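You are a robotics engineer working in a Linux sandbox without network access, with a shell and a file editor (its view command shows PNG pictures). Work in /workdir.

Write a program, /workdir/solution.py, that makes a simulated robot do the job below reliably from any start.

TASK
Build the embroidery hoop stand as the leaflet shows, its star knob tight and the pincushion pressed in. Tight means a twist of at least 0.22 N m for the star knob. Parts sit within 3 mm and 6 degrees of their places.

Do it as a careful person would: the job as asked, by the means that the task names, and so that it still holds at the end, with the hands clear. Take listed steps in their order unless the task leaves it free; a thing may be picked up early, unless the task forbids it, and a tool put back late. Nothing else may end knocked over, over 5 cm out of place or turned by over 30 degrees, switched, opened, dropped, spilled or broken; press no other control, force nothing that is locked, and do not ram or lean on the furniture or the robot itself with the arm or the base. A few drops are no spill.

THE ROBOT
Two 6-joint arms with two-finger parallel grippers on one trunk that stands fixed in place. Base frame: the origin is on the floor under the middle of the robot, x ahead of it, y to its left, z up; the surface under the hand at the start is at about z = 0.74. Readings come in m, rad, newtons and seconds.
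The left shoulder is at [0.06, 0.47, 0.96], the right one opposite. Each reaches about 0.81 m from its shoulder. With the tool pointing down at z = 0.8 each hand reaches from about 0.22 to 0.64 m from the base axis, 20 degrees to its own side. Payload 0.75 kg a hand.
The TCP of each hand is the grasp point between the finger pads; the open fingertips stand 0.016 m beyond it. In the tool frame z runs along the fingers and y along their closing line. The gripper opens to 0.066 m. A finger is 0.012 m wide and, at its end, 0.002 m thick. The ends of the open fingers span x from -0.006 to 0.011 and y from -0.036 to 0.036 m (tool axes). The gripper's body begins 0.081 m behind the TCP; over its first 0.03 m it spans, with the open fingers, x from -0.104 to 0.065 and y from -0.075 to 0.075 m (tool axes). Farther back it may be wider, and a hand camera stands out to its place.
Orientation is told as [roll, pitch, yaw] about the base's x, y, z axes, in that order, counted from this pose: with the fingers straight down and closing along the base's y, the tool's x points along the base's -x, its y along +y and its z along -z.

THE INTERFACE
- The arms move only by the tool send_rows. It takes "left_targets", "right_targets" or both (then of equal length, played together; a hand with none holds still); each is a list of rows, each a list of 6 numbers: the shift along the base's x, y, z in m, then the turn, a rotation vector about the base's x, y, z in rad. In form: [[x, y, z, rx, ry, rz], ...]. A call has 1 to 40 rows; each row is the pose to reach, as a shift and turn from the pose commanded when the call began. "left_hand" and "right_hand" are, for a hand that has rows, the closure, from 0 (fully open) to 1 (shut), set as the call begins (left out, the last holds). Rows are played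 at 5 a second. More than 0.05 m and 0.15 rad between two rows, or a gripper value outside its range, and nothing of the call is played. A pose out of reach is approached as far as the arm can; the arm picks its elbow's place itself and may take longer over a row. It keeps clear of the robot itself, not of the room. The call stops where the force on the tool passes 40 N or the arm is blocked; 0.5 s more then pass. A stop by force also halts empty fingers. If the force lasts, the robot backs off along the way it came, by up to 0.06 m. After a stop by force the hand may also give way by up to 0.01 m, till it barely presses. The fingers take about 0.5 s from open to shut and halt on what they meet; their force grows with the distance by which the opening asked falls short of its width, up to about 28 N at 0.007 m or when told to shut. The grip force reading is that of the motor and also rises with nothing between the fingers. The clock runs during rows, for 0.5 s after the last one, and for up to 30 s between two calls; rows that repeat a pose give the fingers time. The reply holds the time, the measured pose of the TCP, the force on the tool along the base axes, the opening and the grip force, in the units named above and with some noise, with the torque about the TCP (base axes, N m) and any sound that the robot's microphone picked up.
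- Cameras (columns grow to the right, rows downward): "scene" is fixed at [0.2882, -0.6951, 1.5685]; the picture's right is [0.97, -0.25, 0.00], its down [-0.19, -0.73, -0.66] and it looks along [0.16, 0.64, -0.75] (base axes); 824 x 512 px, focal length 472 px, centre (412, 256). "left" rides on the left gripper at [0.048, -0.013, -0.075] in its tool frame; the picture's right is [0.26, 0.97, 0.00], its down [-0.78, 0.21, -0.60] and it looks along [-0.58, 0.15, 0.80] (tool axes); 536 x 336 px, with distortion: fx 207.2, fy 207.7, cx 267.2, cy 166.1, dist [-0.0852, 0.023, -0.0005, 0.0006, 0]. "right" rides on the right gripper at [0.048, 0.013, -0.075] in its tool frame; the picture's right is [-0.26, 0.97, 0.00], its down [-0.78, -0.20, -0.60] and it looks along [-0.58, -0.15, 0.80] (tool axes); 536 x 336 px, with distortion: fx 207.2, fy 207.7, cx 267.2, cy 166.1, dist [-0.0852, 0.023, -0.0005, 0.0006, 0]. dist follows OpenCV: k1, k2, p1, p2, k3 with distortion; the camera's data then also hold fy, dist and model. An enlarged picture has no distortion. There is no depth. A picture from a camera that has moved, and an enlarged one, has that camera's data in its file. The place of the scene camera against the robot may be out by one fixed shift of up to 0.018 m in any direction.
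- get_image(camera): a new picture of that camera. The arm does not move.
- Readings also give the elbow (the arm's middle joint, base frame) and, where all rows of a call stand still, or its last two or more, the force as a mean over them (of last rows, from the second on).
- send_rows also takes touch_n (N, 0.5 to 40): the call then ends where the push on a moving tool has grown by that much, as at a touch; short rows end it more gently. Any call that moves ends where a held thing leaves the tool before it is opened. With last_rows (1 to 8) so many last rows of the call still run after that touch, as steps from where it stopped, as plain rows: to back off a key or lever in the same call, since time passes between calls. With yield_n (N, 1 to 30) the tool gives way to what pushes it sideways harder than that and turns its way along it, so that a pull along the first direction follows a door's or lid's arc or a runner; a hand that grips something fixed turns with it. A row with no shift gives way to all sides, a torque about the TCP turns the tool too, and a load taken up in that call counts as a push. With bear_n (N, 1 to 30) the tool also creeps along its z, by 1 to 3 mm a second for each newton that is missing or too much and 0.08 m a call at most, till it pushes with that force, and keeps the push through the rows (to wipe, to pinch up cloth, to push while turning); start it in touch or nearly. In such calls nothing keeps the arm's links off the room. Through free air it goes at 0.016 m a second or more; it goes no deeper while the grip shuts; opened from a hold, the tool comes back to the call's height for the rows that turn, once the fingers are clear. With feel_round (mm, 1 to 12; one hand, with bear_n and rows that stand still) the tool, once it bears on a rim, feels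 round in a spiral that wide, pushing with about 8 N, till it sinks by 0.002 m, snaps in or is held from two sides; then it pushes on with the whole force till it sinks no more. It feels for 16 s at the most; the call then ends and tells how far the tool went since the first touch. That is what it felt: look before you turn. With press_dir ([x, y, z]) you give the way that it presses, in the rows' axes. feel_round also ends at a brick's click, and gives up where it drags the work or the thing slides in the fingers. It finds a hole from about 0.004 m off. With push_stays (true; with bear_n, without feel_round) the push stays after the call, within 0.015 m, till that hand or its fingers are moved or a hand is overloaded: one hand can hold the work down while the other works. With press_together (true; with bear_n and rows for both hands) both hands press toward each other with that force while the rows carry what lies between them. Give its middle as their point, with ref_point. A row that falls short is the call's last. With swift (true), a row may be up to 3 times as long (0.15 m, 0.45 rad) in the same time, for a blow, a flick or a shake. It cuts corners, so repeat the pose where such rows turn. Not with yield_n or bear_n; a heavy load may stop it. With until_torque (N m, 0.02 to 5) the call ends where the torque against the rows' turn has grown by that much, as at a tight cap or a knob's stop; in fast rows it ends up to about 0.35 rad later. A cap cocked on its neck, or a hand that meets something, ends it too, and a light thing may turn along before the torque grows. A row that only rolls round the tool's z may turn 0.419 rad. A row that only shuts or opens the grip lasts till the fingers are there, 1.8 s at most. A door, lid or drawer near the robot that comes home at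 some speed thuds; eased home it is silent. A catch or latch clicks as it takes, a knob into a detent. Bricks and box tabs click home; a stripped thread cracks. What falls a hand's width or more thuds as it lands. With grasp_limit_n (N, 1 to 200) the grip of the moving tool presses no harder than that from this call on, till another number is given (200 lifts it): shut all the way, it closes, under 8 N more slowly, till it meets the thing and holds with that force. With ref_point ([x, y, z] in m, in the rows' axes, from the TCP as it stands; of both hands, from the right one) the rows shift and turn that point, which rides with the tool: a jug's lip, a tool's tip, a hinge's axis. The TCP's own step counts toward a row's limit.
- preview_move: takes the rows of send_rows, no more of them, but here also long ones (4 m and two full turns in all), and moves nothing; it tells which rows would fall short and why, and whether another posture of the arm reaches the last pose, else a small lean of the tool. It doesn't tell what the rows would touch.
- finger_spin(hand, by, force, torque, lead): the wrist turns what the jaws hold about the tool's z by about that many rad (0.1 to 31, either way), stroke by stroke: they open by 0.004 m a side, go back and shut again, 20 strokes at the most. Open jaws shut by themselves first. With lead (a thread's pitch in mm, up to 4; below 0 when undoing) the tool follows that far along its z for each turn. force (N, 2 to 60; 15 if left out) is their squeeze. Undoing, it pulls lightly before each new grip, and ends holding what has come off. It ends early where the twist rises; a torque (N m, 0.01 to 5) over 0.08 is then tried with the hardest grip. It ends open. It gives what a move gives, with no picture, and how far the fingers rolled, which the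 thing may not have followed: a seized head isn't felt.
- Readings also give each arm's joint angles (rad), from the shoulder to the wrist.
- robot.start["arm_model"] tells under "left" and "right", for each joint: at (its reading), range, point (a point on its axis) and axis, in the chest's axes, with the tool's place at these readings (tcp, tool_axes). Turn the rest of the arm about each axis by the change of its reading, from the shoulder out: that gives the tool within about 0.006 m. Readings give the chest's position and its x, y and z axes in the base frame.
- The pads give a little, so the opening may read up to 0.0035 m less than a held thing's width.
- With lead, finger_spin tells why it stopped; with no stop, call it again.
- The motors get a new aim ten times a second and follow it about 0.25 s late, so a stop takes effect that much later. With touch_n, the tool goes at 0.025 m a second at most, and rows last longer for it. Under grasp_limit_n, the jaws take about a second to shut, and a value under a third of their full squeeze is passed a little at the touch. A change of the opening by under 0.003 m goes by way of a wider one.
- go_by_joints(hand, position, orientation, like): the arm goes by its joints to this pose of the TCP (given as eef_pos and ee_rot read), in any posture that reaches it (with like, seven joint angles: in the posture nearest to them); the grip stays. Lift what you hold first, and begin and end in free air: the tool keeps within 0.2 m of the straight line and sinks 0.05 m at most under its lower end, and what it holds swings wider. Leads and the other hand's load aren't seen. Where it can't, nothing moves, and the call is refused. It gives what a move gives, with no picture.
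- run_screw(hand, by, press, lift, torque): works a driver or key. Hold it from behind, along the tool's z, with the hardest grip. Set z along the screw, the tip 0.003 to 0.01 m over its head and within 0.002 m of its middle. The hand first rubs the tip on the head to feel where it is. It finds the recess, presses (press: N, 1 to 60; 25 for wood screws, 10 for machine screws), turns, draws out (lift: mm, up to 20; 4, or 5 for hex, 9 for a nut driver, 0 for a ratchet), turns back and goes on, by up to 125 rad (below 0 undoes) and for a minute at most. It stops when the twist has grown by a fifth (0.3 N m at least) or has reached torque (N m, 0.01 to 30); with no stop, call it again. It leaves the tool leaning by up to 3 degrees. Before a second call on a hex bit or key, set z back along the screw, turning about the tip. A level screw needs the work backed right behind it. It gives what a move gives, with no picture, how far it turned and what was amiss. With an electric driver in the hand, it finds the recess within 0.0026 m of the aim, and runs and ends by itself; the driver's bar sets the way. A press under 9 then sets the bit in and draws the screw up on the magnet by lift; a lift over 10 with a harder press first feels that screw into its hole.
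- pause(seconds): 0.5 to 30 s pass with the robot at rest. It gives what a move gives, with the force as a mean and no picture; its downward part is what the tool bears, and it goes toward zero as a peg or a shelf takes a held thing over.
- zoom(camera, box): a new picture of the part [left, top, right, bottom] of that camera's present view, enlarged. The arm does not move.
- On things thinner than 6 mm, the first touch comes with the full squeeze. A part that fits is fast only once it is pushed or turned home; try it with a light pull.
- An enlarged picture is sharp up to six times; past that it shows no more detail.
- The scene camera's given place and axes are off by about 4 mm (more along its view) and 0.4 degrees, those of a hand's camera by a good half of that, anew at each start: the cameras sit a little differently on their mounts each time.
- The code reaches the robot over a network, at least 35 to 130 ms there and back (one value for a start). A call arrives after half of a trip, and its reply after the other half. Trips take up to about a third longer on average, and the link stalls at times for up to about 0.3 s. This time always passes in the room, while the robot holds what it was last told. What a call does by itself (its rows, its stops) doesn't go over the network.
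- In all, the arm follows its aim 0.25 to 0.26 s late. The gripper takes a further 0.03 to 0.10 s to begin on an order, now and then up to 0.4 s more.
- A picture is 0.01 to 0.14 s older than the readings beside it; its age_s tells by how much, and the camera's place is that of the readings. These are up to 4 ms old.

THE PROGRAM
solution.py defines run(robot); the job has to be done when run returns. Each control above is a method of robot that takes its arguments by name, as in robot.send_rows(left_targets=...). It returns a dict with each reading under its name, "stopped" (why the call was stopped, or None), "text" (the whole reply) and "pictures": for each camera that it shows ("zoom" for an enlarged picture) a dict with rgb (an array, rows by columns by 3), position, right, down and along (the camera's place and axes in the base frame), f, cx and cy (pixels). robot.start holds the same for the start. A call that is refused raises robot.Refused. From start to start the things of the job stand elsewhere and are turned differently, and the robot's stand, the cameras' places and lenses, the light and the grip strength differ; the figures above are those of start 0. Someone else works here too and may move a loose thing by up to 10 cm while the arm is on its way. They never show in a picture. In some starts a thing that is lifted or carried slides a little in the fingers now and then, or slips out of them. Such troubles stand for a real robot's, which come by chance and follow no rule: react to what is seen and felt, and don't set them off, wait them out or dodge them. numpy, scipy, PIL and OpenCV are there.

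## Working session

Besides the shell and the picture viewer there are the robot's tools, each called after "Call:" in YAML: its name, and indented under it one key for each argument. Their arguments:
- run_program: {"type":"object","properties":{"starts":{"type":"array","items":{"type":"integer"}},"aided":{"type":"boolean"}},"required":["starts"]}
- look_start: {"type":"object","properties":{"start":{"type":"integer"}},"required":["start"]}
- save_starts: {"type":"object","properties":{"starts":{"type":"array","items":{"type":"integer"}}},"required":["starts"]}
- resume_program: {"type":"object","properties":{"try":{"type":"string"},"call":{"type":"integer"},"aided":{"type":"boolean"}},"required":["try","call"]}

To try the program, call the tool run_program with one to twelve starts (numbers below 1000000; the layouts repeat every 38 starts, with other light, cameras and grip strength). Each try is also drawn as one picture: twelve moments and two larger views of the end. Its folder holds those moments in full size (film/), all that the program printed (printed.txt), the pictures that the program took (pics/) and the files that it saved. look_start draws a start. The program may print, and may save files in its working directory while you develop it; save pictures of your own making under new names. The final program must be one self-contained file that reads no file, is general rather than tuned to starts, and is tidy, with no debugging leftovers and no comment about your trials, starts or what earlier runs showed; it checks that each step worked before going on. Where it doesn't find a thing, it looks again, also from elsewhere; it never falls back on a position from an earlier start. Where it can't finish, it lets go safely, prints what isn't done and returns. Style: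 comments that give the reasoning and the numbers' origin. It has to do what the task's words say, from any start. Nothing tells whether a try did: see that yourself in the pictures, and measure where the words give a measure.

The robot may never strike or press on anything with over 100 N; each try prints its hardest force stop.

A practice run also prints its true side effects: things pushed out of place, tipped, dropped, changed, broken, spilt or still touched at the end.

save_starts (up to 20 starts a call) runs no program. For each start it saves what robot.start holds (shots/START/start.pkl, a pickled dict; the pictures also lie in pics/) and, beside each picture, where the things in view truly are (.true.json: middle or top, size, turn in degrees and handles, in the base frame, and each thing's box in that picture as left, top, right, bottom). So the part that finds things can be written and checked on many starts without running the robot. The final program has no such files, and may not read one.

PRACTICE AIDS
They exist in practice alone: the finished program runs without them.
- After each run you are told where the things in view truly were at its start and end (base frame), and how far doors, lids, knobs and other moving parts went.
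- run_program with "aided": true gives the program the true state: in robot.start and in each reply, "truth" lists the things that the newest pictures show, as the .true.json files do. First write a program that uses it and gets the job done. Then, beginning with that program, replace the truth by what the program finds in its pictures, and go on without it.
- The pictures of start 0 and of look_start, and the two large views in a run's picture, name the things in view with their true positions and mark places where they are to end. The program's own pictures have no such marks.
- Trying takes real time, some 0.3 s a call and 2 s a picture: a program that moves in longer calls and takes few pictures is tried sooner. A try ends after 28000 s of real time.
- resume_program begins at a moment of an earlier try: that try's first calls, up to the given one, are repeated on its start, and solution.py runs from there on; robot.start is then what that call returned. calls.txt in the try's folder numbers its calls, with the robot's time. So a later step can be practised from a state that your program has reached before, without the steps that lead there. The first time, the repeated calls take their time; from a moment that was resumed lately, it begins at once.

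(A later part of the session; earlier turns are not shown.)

View /workdir/pics/a.png

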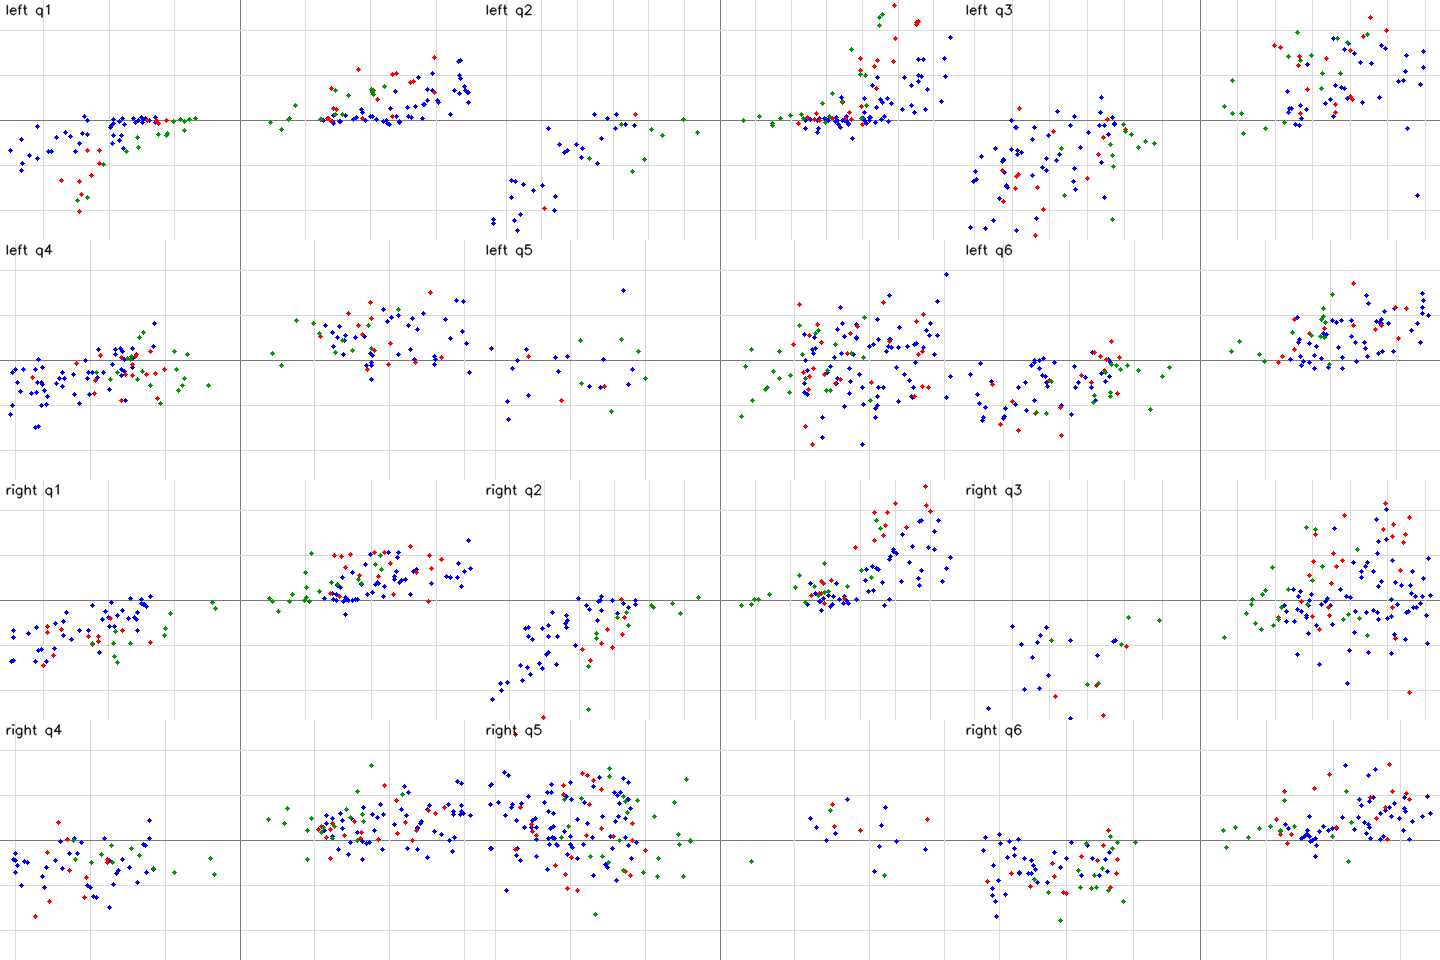

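```bash
cd /workdir && wc -l src/*.py dev/*.py && cat dev/build.sh && cat src/a_geom.py src/b_shape.py
```

```text
   88 src/a_geom.py
  175 src/b_shape.py
  102 src/c_parts.py
  246 src/d_vision.py
  215 src/e_hand.py
  141 src/f_cell.py
   33 src/g_find.py
  101 src/h_plan.py
  168 src/i_work.py
   51 dev/cal1.py
   23 dev/cal2.py
   29 dev/cal3.py
    9 dev/cal4.py
   55 dev/cal5.py
    9 dev/common.py
   23 dev/devlib.py
   13 dev/draw.py
   27 dev/e1.py
   19 dev/e2.py
   29 dev/e3.py
   19 dev/e4.py
   22 dev/e5.py
   28 dev/e6.py
   18 dev/e7.py
   70 dev/lib0.py
   31 dev/models.py
    8 dev/mont.py
    9 dev/plot.py
   12 dev/t.py
   30 dev/top.py
 1803 total
#!/bin/sh
# usage: build.sh [dev tail file]; lines marked "#D " are live in dev builds and dropped from the final one
cd /workdir
if [ -n "$1" ]; then cat src/*.py | sed 's/#D //' > solution.py; cat dev/devlib.py dev/$1 >> solution.py; else cat src/*.py | grep -v '#D ' > solution.py; fi
python -m py_compile solution.py && rm -rf __pycache__; date +%T
import functools
import itertools

import cv2
import numpy as np
from scipy.spatial import ConvexHull
from scipy.spatial.transform import Rotation

MM = 1e-3
DEG = np.pi / 180
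TABLE_Z = 0.74  # given with the robot
EX, EY, EZ = np.eye(3)


# ---------------------------------------------------------------- poses

def turn(vector):
    return cv2.Rodrigues(np.asarray(vector, float))[0]


def turn_of(R):
    return Rotation.from_matrix(R).as_rotvec()


def pose(R=np.eye(3), at=(0, 0, 0)):
    T = np.eye(4)
    T[:3, :3], T[:3, 3] = R, at
    return T


def upright(at, yaw=0.0):
    return pose(turn(EZ * yaw), at)


def inverse(T):
    return pose(T[:3, :3].T, -T[:3, :3].T @ T[:3, 3])


def carry(T, points):
    return np.asarray(points) @ T[:3, :3].T + T[:3, 3]


def shifted(T, by):
    return pose(T[:3, :3], T[:3, 3] + by)


def nudged(T, twist):
    """T shifted by twist[:3] and turned about its own origin by twist[3:]."""
    return pose(turn(twist[3:]) @ T[:3, :3], T[:3, 3] + twist[:3])


def twist_between(A, B):
    """The twist with nudged(A, twist) == B."""
    return np.r_[B[:3, 3] - A[:3, 3], turn_of(B[:3, :3] @ A[:3, :3].T)]


def length(v):
    return np.linalg.norm(v, axis=-1)


def unit(v):
    return v / np.maximum(length(v), 1e-12)[..., None]


def swing(a, b):
    """The smallest rotation that takes the direction a to the direction b."""
    axis = np.cross(a, b)
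    if length(axis) < 1e-9:
        axis = np.cross(a, np.eye(3)[np.argmin(np.abs(a))]) * 1e-9
    return turn(unit(axis) * np.arctan2(length(axis), a @ b))


def tilt_of(T):
    return np.arccos(np.clip(T[2, 2], -1, 1))


def yaw_of(T):
    return np.arctan2(T[1, 0], T[0, 0])


def heading(angle):
    return np.stack([np.cos(angle), np.sin(angle), 0 * angle], -1)


def grid(*axes):
    return np.stack(np.meshgrid(*axes, indexing="ij"), -1).reshape(-1, len(axes))


# ---------------------------------------------------------------- shapes

class Shape:
    """A solid made of convex pieces (given in mm), with points along its edges.

    The distance function tells what hides what and what would touch what; the
    edge points are what is looked for in the pictures.
    """

    def __init__(self, spacing):
        self.spacing = spacing * MM
        self.solids, self.holes, self.paints = [], [], []
        self._sharp, self._round, self._skin = [], [np.zeros((0, 12))], []

    def _between(self, a, b):
        n = max(1, int(length(b - a) / self.spacing + 0.47))
        return a + (b - a) * ((np.arange(n) + 0.5) / n)[:, None]

    def _add(self, distance, paint):
        if paint is None:
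            self.holes.append(distance)
        else:
            self.solids.append(distance)
            self.paints.append(paint)
        return self

    def hull(self, corners, paint):
        """The convex hull of the corners; without a paint it is cut away."""
        corners = np.asarray(corners, float) * MM
        hull = ConvexHull(corners)
        planes = hull.equations
        for i, (face, neighbours) in enumerate(zip(hull.simplices, hull.neighbors)):
            for k, j in enumerate(neighbours):
                if i < j and planes[i, :3] @ planes[j, :3] < 0.99:
                    a, b = corners[np.delete(face, k)]
                    self._sharp += [np.r_[p, unit(b - a)] for p in self._between(a, b)]
        planes = np.unique(planes.round(9), axis=0)
        return self._add(lambda P: (planes[:, :3] @ P.T + planes[:, 3:]).max(0), paint)

    def box(self, x, y, z, paint):
        return self.hull(list(itertools.product(x, y, z)), paint)

    def lathe(self, profile, paint, at=(0, 0), lobes=0.0, smooth=False):
        """A convex, anticlockwise (radius, height) profile turned about a vertical axis.

        lobes is the depth of a five-fold wave in the radius; a smooth profile
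        has no corners to be seen.
        """
        profile, lobes = np.asarray(profile, float) * MM, lobes * MM
        centre = np.r_[at, 0] * MM
        ends = np.roll(profile, -1, 0)
        normals = unit(ends - profile)[:, ::-1] * [1, -1]
        real = (profile[:, 0] > 0) | (ends[:, 0] > 0)

        def ring(r, z, angle):
            wave = lobes * np.cos(5 * angle)
            along = (r + wave)[:, None] * heading(angle + np.pi / 2) \
                - (5 * lobes * np.sin(5 * angle))[:, None] * heading(angle)
            return centre + (r + wave)[:, None] * heading(angle) + z * EZ, unit(along)

        for r, z in profile[profile[:, 0] > 0] if not smooth else []:
            n = max(14, int(2 * np.pi * r / self.spacing))
            self._sharp += list(np.hstack(ring(r, z, np.arange(n) * 2 * np.pi / n)))
        # A curved face shows an edge only where it turns away from the eye. Keep
        # the seams between 5 degree facets, with the normals to either side.
        seams = np.arange(72) * 5 * DEG
        for a, b in zip(profile[real], ends[real]):
            dr, dz = unit(b - a)
            for r, z in self._between(a, b) if abs(dz) > 1e-6 else []:
                sides = [unit(np.cross(ring(r, z, angle)[1], dr * heading(angle) + dz * EZ))
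                         for angle in (seams - 2.5 * DEG, seams + 2.5 * DEG)]
                self._round.append(np.hstack([ring(r, z, seams)[0], dr * heading(seams) + dz * EZ, *sides]))
        normals, offsets = normals[real], (normals * profile).sum(1)[real, None]

        def distance(P):
            x, y = P[:, 0] - centre[0], P[:, 1] - centre[1]
            r = np.sqrt(x * x + y * y) - (lobes * np.cos(5 * np.arctan2(y, x)) if lobes else 0)
            return (normals[:, :1] * r + normals[:, 1:] * P[:, 2] - offsets).max(0)

        return self._add(distance, paint)

    def rod(self, r, z0, z1, paint, at=(0, 0), bore=0.0, bevel=(0, 0)):
        """A cylinder or tube, with bevels at its lower and upper outer edge."""
        low = [(r - bevel[0], z0), (r, z0 + bevel[0])] if bevel[0] else [(r, z0)]
        high = [(r, z1 - bevel[1]), (r - bevel[1], z1)] if bevel[1] else [(r, z1)]
        return self.lathe([(bore, z0)] + low + high + [(bore, z1)], paint, at)

    def distance(self, P):
        """Signed distance of points from the surface (a lower bound near corners)."""
        d = np.min([solid(P) for solid in self.solids], 0)
        for hole in self.holes:
            d = np.maximum(d, -hole(P))
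        return d

    def done(self):
        """Drop the edges that are buried or cut away, by probing all round each."""
        sharp = np.array(self._sharp)
        P, along = sharp[:, :3], sharp[:, 3:]
        u = unit(np.cross(along, [0.31, 0.52, 0.79]))
        angle = (np.arange(24) + 0.5) * 15 * DEG
        probes = np.cos(angle)[:, None, None] * u + np.sin(angle)[:, None, None] * np.cross(along, u)
        free = self.distance((P + 0.15 * MM * probes).reshape(-1, 3)).reshape(24, -1) > 0
        count = free.sum(0)
        keep = (count > 2) & (count < 22) & (np.abs(count - 12) > 1)
        self.sharp = np.hstack([P, along, unit((probes * free[..., None]).sum(0))])[keep]
        seams = np.vstack(self._round)
        out = unit(seams[:, 6:9] + seams[:, 9:])
        keep = (self.distance(seams[:, :3] + 0.1 * MM * out) > 0) \
            & (self.distance(seams[:, :3] - 0.1 * MM * out) < 0)
        self.seams = np.hstack([seams[:, :6], out, seams[:, 6:]])[keep]
        points = np.vstack([self.sharp[:, :3], self.seams[:, :3]])
        self.low, self.high = points.min(0), points.max(0)
        self.centre = (self.low + self.high) / 2
        self.radius = length(points - self.centre).max()
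        self.points = points[np.unique((points / (4 * MM)).round(), axis=0, return_index=True)[1]]
        return self

    def edges(self, eye):
        """Rows of (point, tangent, outward, is outline) for the edges that face the eye."""
        to_eye = unit(eye - self.sharp[:, :3]) * 0.2 * MM
        facing = self.distance(self.sharp[:, :3] + to_eye) > 0
        outline = self.distance(self.sharp[:, :3] - to_eye) > 0
        to_eye = eye - self.seams[:, :3]
        limb = (to_eye * self.seams[:, 9:12]).sum(1) * (to_eye * self.seams[:, 12:]).sum(1) < 0
        return np.vstack([np.c_[self.sharp, outline][facing], np.c_[self.seams[limb, :9], np.ones(limb.sum())]])

    def hides(self, P, eye, margin=0.0):
        """Which of the points are hidden from the eye by this shape grown by margin."""
        way, far = unit(eye - P), length(eye - P)
        slope = np.where(np.abs(way) < 1e-9, 1e-9, way)
        a, b = (self.low - margin - P) / slope, (self.high + margin - P) / slope
        t = np.maximum(np.minimum(a, b).max(1), 0.3 * MM)
        end = np.minimum(np.maximum(a, b).min(1), far - 20 * MM)
        hidden = np.zeros(len(P), bool)
        live = np.flatnonzero(t < end)
        for step in range(40):
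            if not len(live):
                break
            d = self.distance(P[live] + t[live, None] * way[live]) - margin
            hidden[live[d < 0]] = True
            t[live] += np.maximum(d, (0.5 + 0.15 * step) * MM)
            live = live[(d >= 0) & (t[live] < end[live])]
        return hidden


class Body:
    """Something with a pose in its parent's frame, or in the room's if it has none."""

    def __init__(self, name, shape=None, local=np.eye(4), parent=None, margin=0.0):
        self.name, self.shape, self.local, self.parent = name, shape, local, parent
        self.margin = margin  # how much larger than its shape it may look

    @property
    def T(self):
        return self.local if self.parent is None else self.parent.T @ self.local

    @property
    def centre(self):
        return carry(self.T, self.shape.centre)

    @property
    def points(self):
        return carry(self.T, self.shape.points)

    def chain(self):
        return [self] + (self.parent.chain() if self.parent else [])

    def attach(self, parent):
        T = self.T
        self.parent, self.local = parent, T if parent is None else inverse(parent.T) @ T

    def distance(self, P):
        return self.shape.distance(carry(inverse(self.T), P))
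```

```bash
cd /workdir && cat src/c_parts.py src/d_vision.py
```

```text
# ---------------------------------------------------------------- the kit and the gripper
# All sizes are in mm, measured from enlarged pictures. A part's origin is the
# middle of its underside, with z up as it sits in the finished stand.

POST, PIN, SOCKET = (-35, 0), (83, 42), (82, -38)  # places on the base
LEG_CIRCLE = 60  # radius on which the four legs stand


def base_shape():
    return (Shape(3).box((-115, 115), (-75, 75), (0, 21.5), "wood")
            .box((-44, -26), (-6, 6), (21.5, 69), "steel")
            .box((-43.3, -26.7), (-5.3, 5.3), (69, 70.5), "steel")
            .rod(3.85, 70.5, 89.5, "steel", at=POST, bevel=(0, 1))
            .rod(2.35, 21.5, 51.5, "brass", at=PIN, bevel=(0, 1))
            .rod(6.5, 10, 21.5, None, at=SOCKET).done())


def cross_arm_shape(paint, notch, web, slot):
    shape = Shape(2.5).box((-76, 76), (-16, 16), (0, 14), paint).box((-16.45, 16.45), (-16, 16), notch, None)
    shape.box((-slot[0], slot[0]), (-slot[1], slot[1]), web, None)
    for x in (-LEG_CIRCLE, LEG_CIRCLE):
        shape.rod(4.3, 0, 14, None, at=(x, 0))
    return shape.done()


def inner_hoop_shape():
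    shape = Shape(3).rod(76, 3, 17, "wood", bore=69, bevel=(0, 1.5)).rod(80.5, 0, 3, "wood", bore=69)
    for k in (1, -1):
        shape.box((50 * k, 72 * k), (-10, 10), (0, 12), "wood").rod(4.7, 0, 12, None, at=(k * LEG_CIRCLE, 0))
        shape.box((-10, 10), (50 * k, 72 * k), (0, 12), "wood").rod(4.7, 0, 12, None, at=(0, k * LEG_CIRCLE))
    return shape.done()


def outer_hoop_shape():
    shape = Shape(3).rod(83, 0, 14, "dark", bore=76.7)
    for k in (1, -1):
        shape.box((5 * k, 11 * k), (-94, -81), (2, 12), "brass")
    return shape.done()


def knob_shape():
    return (Shape(1.5).lathe([(0, 8), (17.7, 8), (17.7, 22), (0, 22)], "black", lobes=1.3)
            .rod(19, 6, 8, "black", bevel=(1, 0)).rod(9, 0, 6, "black").done())


def cushion_shape():
    dome = [(0, 23), (18.5, 23), (19.8, 25), (20.2, 27), (19.7, 30), (18.2, 33), (16.3, 36), (14, 38.7),
            (11.5, 40.7), (8, 42.2), (4, 42.9), (0, 43)]
    return (Shape(2).rod(6.3, 0, 10, "wood", bevel=(1, 0)).rod(20, 10, 23, "wood", bevel=(0.4, 0.4))
            .lathe(dome, "red", smooth=True).done())


def spool_shape():
    return (Shape(1.5).rod(12.7, 0, 3, "wood", bore=3.3, bevel=(0.4, 0.4)).rod(10, 3, 37, "rose", bore=3.3)
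            .rod(12, 4, 36, "rose", bore=3.3).rod(12.7, 37, 40, "wood", bore=3.3, bevel=(0.4, 0.4)).done())


def leg_shape():
    return (Shape(1.5).rod(4, 0, 11, "wood", bevel=(1, 0)).rod(7, 11, 82, "wood")
            .rod(4, 82, 92, "wood", bevel=(0, 1)).done())


SHAPES = {
    "base": base_shape(),
    "board": Shape(5).box((-120, 120), (-150, 150), (0, 16), "green").done(),
    "spool": spool_shape(),
    "pincushion": cushion_shape(),
    "column": Shape(2).rod(20.3, 0, 36, "dark", bore=11, bevel=(0.6, 0.6)).done(),
    "dark arm": cross_arm_shape("dark", notch=(7, 14), web=(0, 7), slot=(9.45, 6.45)),
    "pale arm": cross_arm_shape("wood", notch=(0, 7), web=(7, 14), slot=(6.45, 9.45)),
    "washer": Shape(1.5).rod(13.6, 0, 6, "brass", bore=4.25, bevel=(0.6, 0.6)).done(),
    "knob": knob_shape(),
    "leg": leg_shape(),
    "inner hoop": inner_hoop_shape(),
    "outer hoop": outer_hoop_shape(),
}


def finger_shape(side, sections):
    """A piece of a finger, in the tool's axes, from sections (z, x from, x to, y from, y to)."""
    corners = [(x, side * y, z) for z, x0, x1, y0, y1 in sections for x in (x0, x1) for y in (y0, y1)]
    return Shape(2).hull(corners, "black")


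FINGER = [(16, -1.27, 8.27, 0, 2), (-15, -11.6, 15.15, 2.65, 13.5), (-35, -18, 20, 4, 22),
          (-42, -21, 28, 5, 24), (-52, -22, 28, 5, 25), (-58, -17, 21, 6, 25), (-72, -17, 21, 6, 25)]
FINGER_PIECES = {side: [finger_shape(side, FINGER[a:b]).done() for a, b in ((0, 2), (1, 3), (2, 6), (5, 7))]
                 for side in (1, -1)}


def palm_shape():
    shape = Shape(6).box((-18, 23), (-75, 75), (-93, -71), "black").box((-24, 26), (-75, 75), (-98, -93), "black")
    shape.box((-36, 33), (-35, 35), (-215, -90), "black")
    camera, bracket = [(23, -83), (49, -94), (64, -83), (55, -72)], [(-100, -97), (-111, -119), (-68, -140), (-36, -125)]
    for outline, half_width in ((camera, 24), (bracket, 30)):
        shape.hull([(x, y, z) for x, z in outline for y in (-half_width, half_width)], "black")
    return shape.done()


PALM = palm_shape()


# ---------------------------------------------------------------- fitting shapes to pictures

def camera_pose(picture):
    axes = np.column_stack([picture["right"], picture["down"], picture["along"]])
    u, _, vt = np.linalg.svd(axes)
    return pose(u @ vt, picture["position"])


def sample(image, uv):
    """Bilinear values at (rows, columns, 2) places; pixel centres lie at half numbers."""
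    uv = (uv - 0.5).astype(np.float32)
    return cv2.remap(image, uv[..., 0], uv[..., 1], cv2.INTER_LINEAR, borderMode=cv2.BORDER_CONSTANT)


class View:
    """An enlarged (so undistorted) picture and the camera body that took it."""

    # Log brightness and two log colour ratios. The ratios count more, as shadows
    # and wood grain hardly change them.
    CHANNELS = np.array([[1 / 3, 1 / 3, 1 / 3], [1.3, -1.3, 0], [0, 1.0, -1.0]], np.float32)

    def __init__(self, picture, camera):
        self.rgb, self.camera = picture["rgb"], camera
        self.f, self.c = picture["f"], np.array([picture["cx"], picture["cy"]])
        self.size = np.array(self.rgb.shape[1::-1])
        self.image = cv2.transform(np.log(self.rgb.astype(np.float32) + 30), self.CHANNELS)
        self._slopes, self._fields = {}, []

    def slopes(self, level):
        """The picture's gradient across and down, at 1 / 2**level of its size."""
        if level not in self._slopes:
            w, h = self.size >> level
            image = cv2.resize(self.image[:h << level, :w << level], (w, h), interpolation=cv2.INTER_AREA)
            image = cv2.GaussianBlur(image, (0, 0), 0.6 if level else 0.9)
            self._slopes[level] = [cv2.Sobel(image, -1, dx, 1 - dx, scale=1 / 8) for dx in (1, 0)]
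        return self._slopes[level]

    def field(self, level):
        """Edge directions (as doubled angles), smeared over about 2**level pixels."""
        if not self._fields:
            gx, gy = self.slopes(0)
            power = (gx * gx + gy * gy).sum(2, keepdims=True) + 0.02 ** 2
            self._fields.append(np.dstack([(gx * gx - gy * gy).sum(2), 2 * (gx * gy).sum(2)]) / power)
        while len(self._fields) <= level:
            w, h = self.size >> len(self._fields)
            blurred = cv2.GaussianBlur(self._fields[-1], (0, 0), 1.4)[:2 * h, :2 * w]
            self._fields.append(1.6 * cv2.resize(blurred, (w, h), interpolation=cv2.INTER_AREA))
        return self._fields[level]

    def agreement(self, uv, normal, blur):
        """How well edges with these normals agree with the picture within blur pixels of uv."""
        level = int(np.clip(np.log2(blur) + 0.5, 0, 5))
        found = sample(self.field(level), uv / 2 ** level)
        nx, ny = normal[..., 0], normal[..., 1]
        return np.clip(found[..., 0] * (nx * nx - ny * ny) + found[..., 1] * 2 * nx * ny, -0.3, 1)

    def project(self, P):
        Q = carry(inverse(self.camera.T), P)
        depth = np.maximum(Q[..., 2], 1 * MM)
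        return self.c + self.f * Q[..., :2] / depth[..., None], depth

    def holds(self, uv):
        return ((uv > 3) & (uv < self.size - 3)).all(-1)


def hidden_from(eye, P, blockers):
    hidden = np.zeros(len(P), bool)
    sights = unit(P - eye)
    for body in blockers:
        back = inverse(body.T)
        to_body = body.centre - eye
        near = to_body @ to_body - (sights @ to_body) ** 2 < (body.shape.radius + body.margin) ** 2
        live = np.flatnonzero(near & ~hidden)
        if len(live):
            hidden[live] = body.shape.hides(carry(back, P[live]), carry(back, eye), body.margin)
    return hidden


class Trace:
    """The visible edge points of one body in one view, and the edges found near them."""

    def __init__(self, view, body, blockers):
        self.view, self.body = view, body
        T = body.T
        edges = body.shape.edges(carry(inverse(T), view.camera.T[:3, 3]))
        edges = edges[view.holds(view.project(carry(T, edges[:, :3]))[0])]
        starts = carry(T, edges[:, :3] + 0.2 * MM * edges[:, 6:9])
        blockers = [body] + [b for b in blockers if b is not body and b is not view.camera.parent]
        self.edges = edges[~hidden_from(view.camera.T[:3, 3], starts, blockers)]
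        self.locate()

    def locate(self):
        view, T = self.view, self.body.T
        self.uv, depth = view.project(carry(T, self.edges[:, :3]))
        along = view.project(carry(T, self.edges[:, :3] + 0.1 * MM * self.edges[:, 3:6]))[0] - self.uv
        self.normal = unit(along)[:, ::-1] * [1, -1]
        self.scale = view.f / depth
        # Points closer together than 6 px tell nothing new, and inner creases
        # are fainter and less sharply placed than outlines.
        spacing = length(along) * self.body.shape.spacing / (0.1 * MM)
        self.share = np.minimum(spacing / 6, 1) * np.where(self.edges[:, 9] > 0, 1, 0.4)

    def look(self, reach):
        """Find the edges in the picture within reach (m) across each point."""
        view = self.view
        self.locate()
        self.reach = np.maximum(reach * self.scale, 2.5)
        level = int(np.clip(np.log2(np.median(self.reach) / 5), 0, 3))
        n = min(int(self.reach.max()) >> level, 16) + 2
        steps = np.arange(-n, n + 1)
        places = self.uv[:, None] / 2 ** level + steps[:, None] * self.normal[:, None]
        gx, gy = (sample(g, places) for g in view.slopes(level))
        nx, ny = self.normal.T[..., None, None]
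        slope = length(gx * nx + gy * ny)
        before, here, after = slope[:, :-2], slope[:, 1:-1], slope[:, 2:]
        clear = np.maximum(here - 1.2 * length(gx * ny - gy * nx)[:, 1:-1], 0)
        peak = (here > before) & (here >= after)
        # Grain and noise have slopes of about 0.01 a pixel, real edges 0.03 and more.
        # Sharpening leaves faint echoes beside a strong edge.
        floor = np.maximum(0.02, 0.35 * clear.max(1, keepdims=True))
        self.strength = peak * clear ** 2 / (clear ** 2 + floor ** 2)
        fine = 0.5 * (after - before) / np.maximum(2 * here - before - after, 1e-9)
        self.offset = (steps[1:-1] + np.clip(fine, -0.5, 0.5)) * 2 ** level

    def match(self, tightness):
        """Points in the room, their distance (px) from the likeliest edge, and its credit."""
        P = carry(self.body.T, self.edges[:, :3])
        moved = ((self.view.project(P)[0] - self.uv) * self.normal).sum(1)
        gap = self.offset - moved[:, None]
        width = np.maximum(self.reach * tightness, 1.0)[:, None]
        credit = self.strength * np.exp(-0.5 * (gap / width) ** 2)
        best = np.arange(len(P)), credit.argmax(1)
        return P, gap[best], credit[best]

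    def pull(self, P):
        """How a shift of each point in the room moves it across its edge (px per m)."""
        C = self.view.camera.T
        Q = carry(inverse(C), P)
        inward = -(self.normal * Q[:, :2]).sum(1) / Q[:, 2]
        return (np.c_[self.normal, inward] * (self.view.f / Q[:, 2:])) @ C[:3, :3].T


def spread(shift, tilt, yaw=None, height=None):
    """Standard deviations (mm, degrees) of a pose as a twist."""
    return np.r_[np.array([shift, shift, shift if height is None else height]) * MM,
                 np.array([tilt, tilt, tilt if yaw is None else yaw]) * DEG]


def lying(shift, yaw):
    """The spread of something that can only slide on what it lies on."""
    return spread(shift, 0.03, yaw, 0.05)


class Fit:
    """Moves the free bodies until the seen bodies' edges lie on those in the pictures.

    free maps each body that may move (a part, a hand, a camera) to the spread of
    its pose, in its parent's axes; reaches are the search widths (mm), coarse to
    fine. Afterwards support() tells how well each body was borne out.
    """

    def __init__(self, views, seen, free, blockers=(), reaches=(5, 2.5, 1.2, 0.6), priors=None):
        self.free = free
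        self.priors = {body: body.local for body in free} | (priors or {})
        self.slot = {body: slice(6 * i, 6 * i + 6) for i, body in enumerate(free)}
        for i, reach in enumerate(reaches):
            if i == 0 or i == len(reaches) - 2:
                traces = [Trace(view, body, blockers) for view in views for body in seen]
                self.traces = [trace for trace in traces if len(trace.edges) > 3]
            for trace in self.traces:
                trace.look(reach * MM)
            for tightness in (0.7, 0.45, 0.3) if free else ():
                self._step(tightness)

    def _rows(self, trace, tightness):
        P, gap, credit = trace.match(tightness)
        pull = trace.pull(P)
        J = np.zeros((len(P), 6 * len(self.free)))
        for sign, chain in ((1, trace.body.chain()), (-1, trace.view.camera.chain())):
            for body in chain:
                if body in self.free:
                    axes = body.parent.T[:3, :3] if body.parent else np.eye(3)
                    J[:, self.slot[body]] += sign * np.c_[pull @ axes, np.cross(P - body.T[:3, 3], pull) @ axes]
        # An edge is good to 0.4 px and a model to 0.1 mm, and neighbours err alike,
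        # so about six points count as one measurement.
        variance = 6 * (0.4 ** 2 + (0.1 * MM * trace.scale) ** 2 + (0.15 * trace.reach * tightness) ** 2)
        return J, gap, trace.share * credit / variance

    def _step(self, tightness):
        stiffness = 1 / np.concatenate(list(self.free.values())) ** 2
        self.information = np.diag(stiffness)
        drive = stiffness * np.concatenate([twist_between(b.local, self.priors[b]) for b in self.free])
        for trace in self.traces:
            J, gap, weight = self._rows(trace, tightness)
            self.information += J.T @ (J * weight[:, None])
            drive += J.T @ (gap * weight)
        step = np.linalg.solve(self.information, drive)
        for body in self.free:
            body.local = nudged(body.local, step[self.slot[body]])

    def support(self, *bodies, view=None):
        """(share of the bodies' visible edges that was found, how many points that is)."""
        found = total = 0.0
        for trace in self.traces:
            if trace.body in bodies and view in (None, trace.view):
                found += trace.share @ trace.match(0.6)[2]
                total += trace.share.sum()
        return found / max(total, 1.0), found

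    def covariance(self, body):
        return np.linalg.inv(self.information)[self.slot[body], self.slot[body]]


def search(views, seen, body, sigma, blockers=(), blurs=(3, 3, 1.5, 1.5, 0.8)):
    """Move one body to where the seen edges agree best with the pictures.

    Fit only finds the nearest agreement; this tries poses all over the spread
    sigma and breeds the best of them, looking ever more sharply (blurs, mm).
    """
    axes = body.parent.T[:3, :3] if body.parent else np.eye(3)
    groups = []
    for view, other in itertools.product(views, seen):
        sign = (body in other.chain()) - (body in view.camera.chain())
        trace = Trace(view, other, blockers) if sign else None
        if trace and len(trace.edges) > 3:
            every = len(trace.edges) // 120 + 1
            P = carry(other.T, trace.edges[::every, :3])
            motions = [np.broadcast_to(a, P.shape) for a in axes.T] + [np.cross(a, P - body.T[:3, 3]) for a in axes.T]
            uv = trace.uv[::every]
            J = np.array([(view.project(P + sign * 1e-5 * m)[0] - uv).ravel() * 1e5 for m in motions])
            groups.append((view, uv, J, trace.normal[::every], trace.share[::every] * every, np.median(trace.scale)))
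    if not groups:
        return
    total = sum(group[4].sum() for group in groups)
    rng = np.random.default_rng(0)
    tries = rng.normal(size=(2500, 6)) * rng.uniform(0, 1.3, (2500, 1))
    for blur in blurs:
        merit = sum(view.agreement(uv + (tries * sigma @ J).reshape(len(tries), -1, 2), normal, blur * MM * scale)
                    @ share for view, uv, J, normal, share, scale in groups) / total
        best = tries[np.argsort(0.003 * (tries ** 2).sum(1) - merit)[:40]]
        a, b, c = rng.integers(len(best), size=(3, 800))
        size = rng.uniform(0, 0.6, (800, 1))
        tries = np.vstack([best, best[a] + size * (best[b] - best[c] + 0.15 * blur * rng.normal(size=(800, 6)))])
    body.local = nudged(body.local, best[0] * sigma)
```

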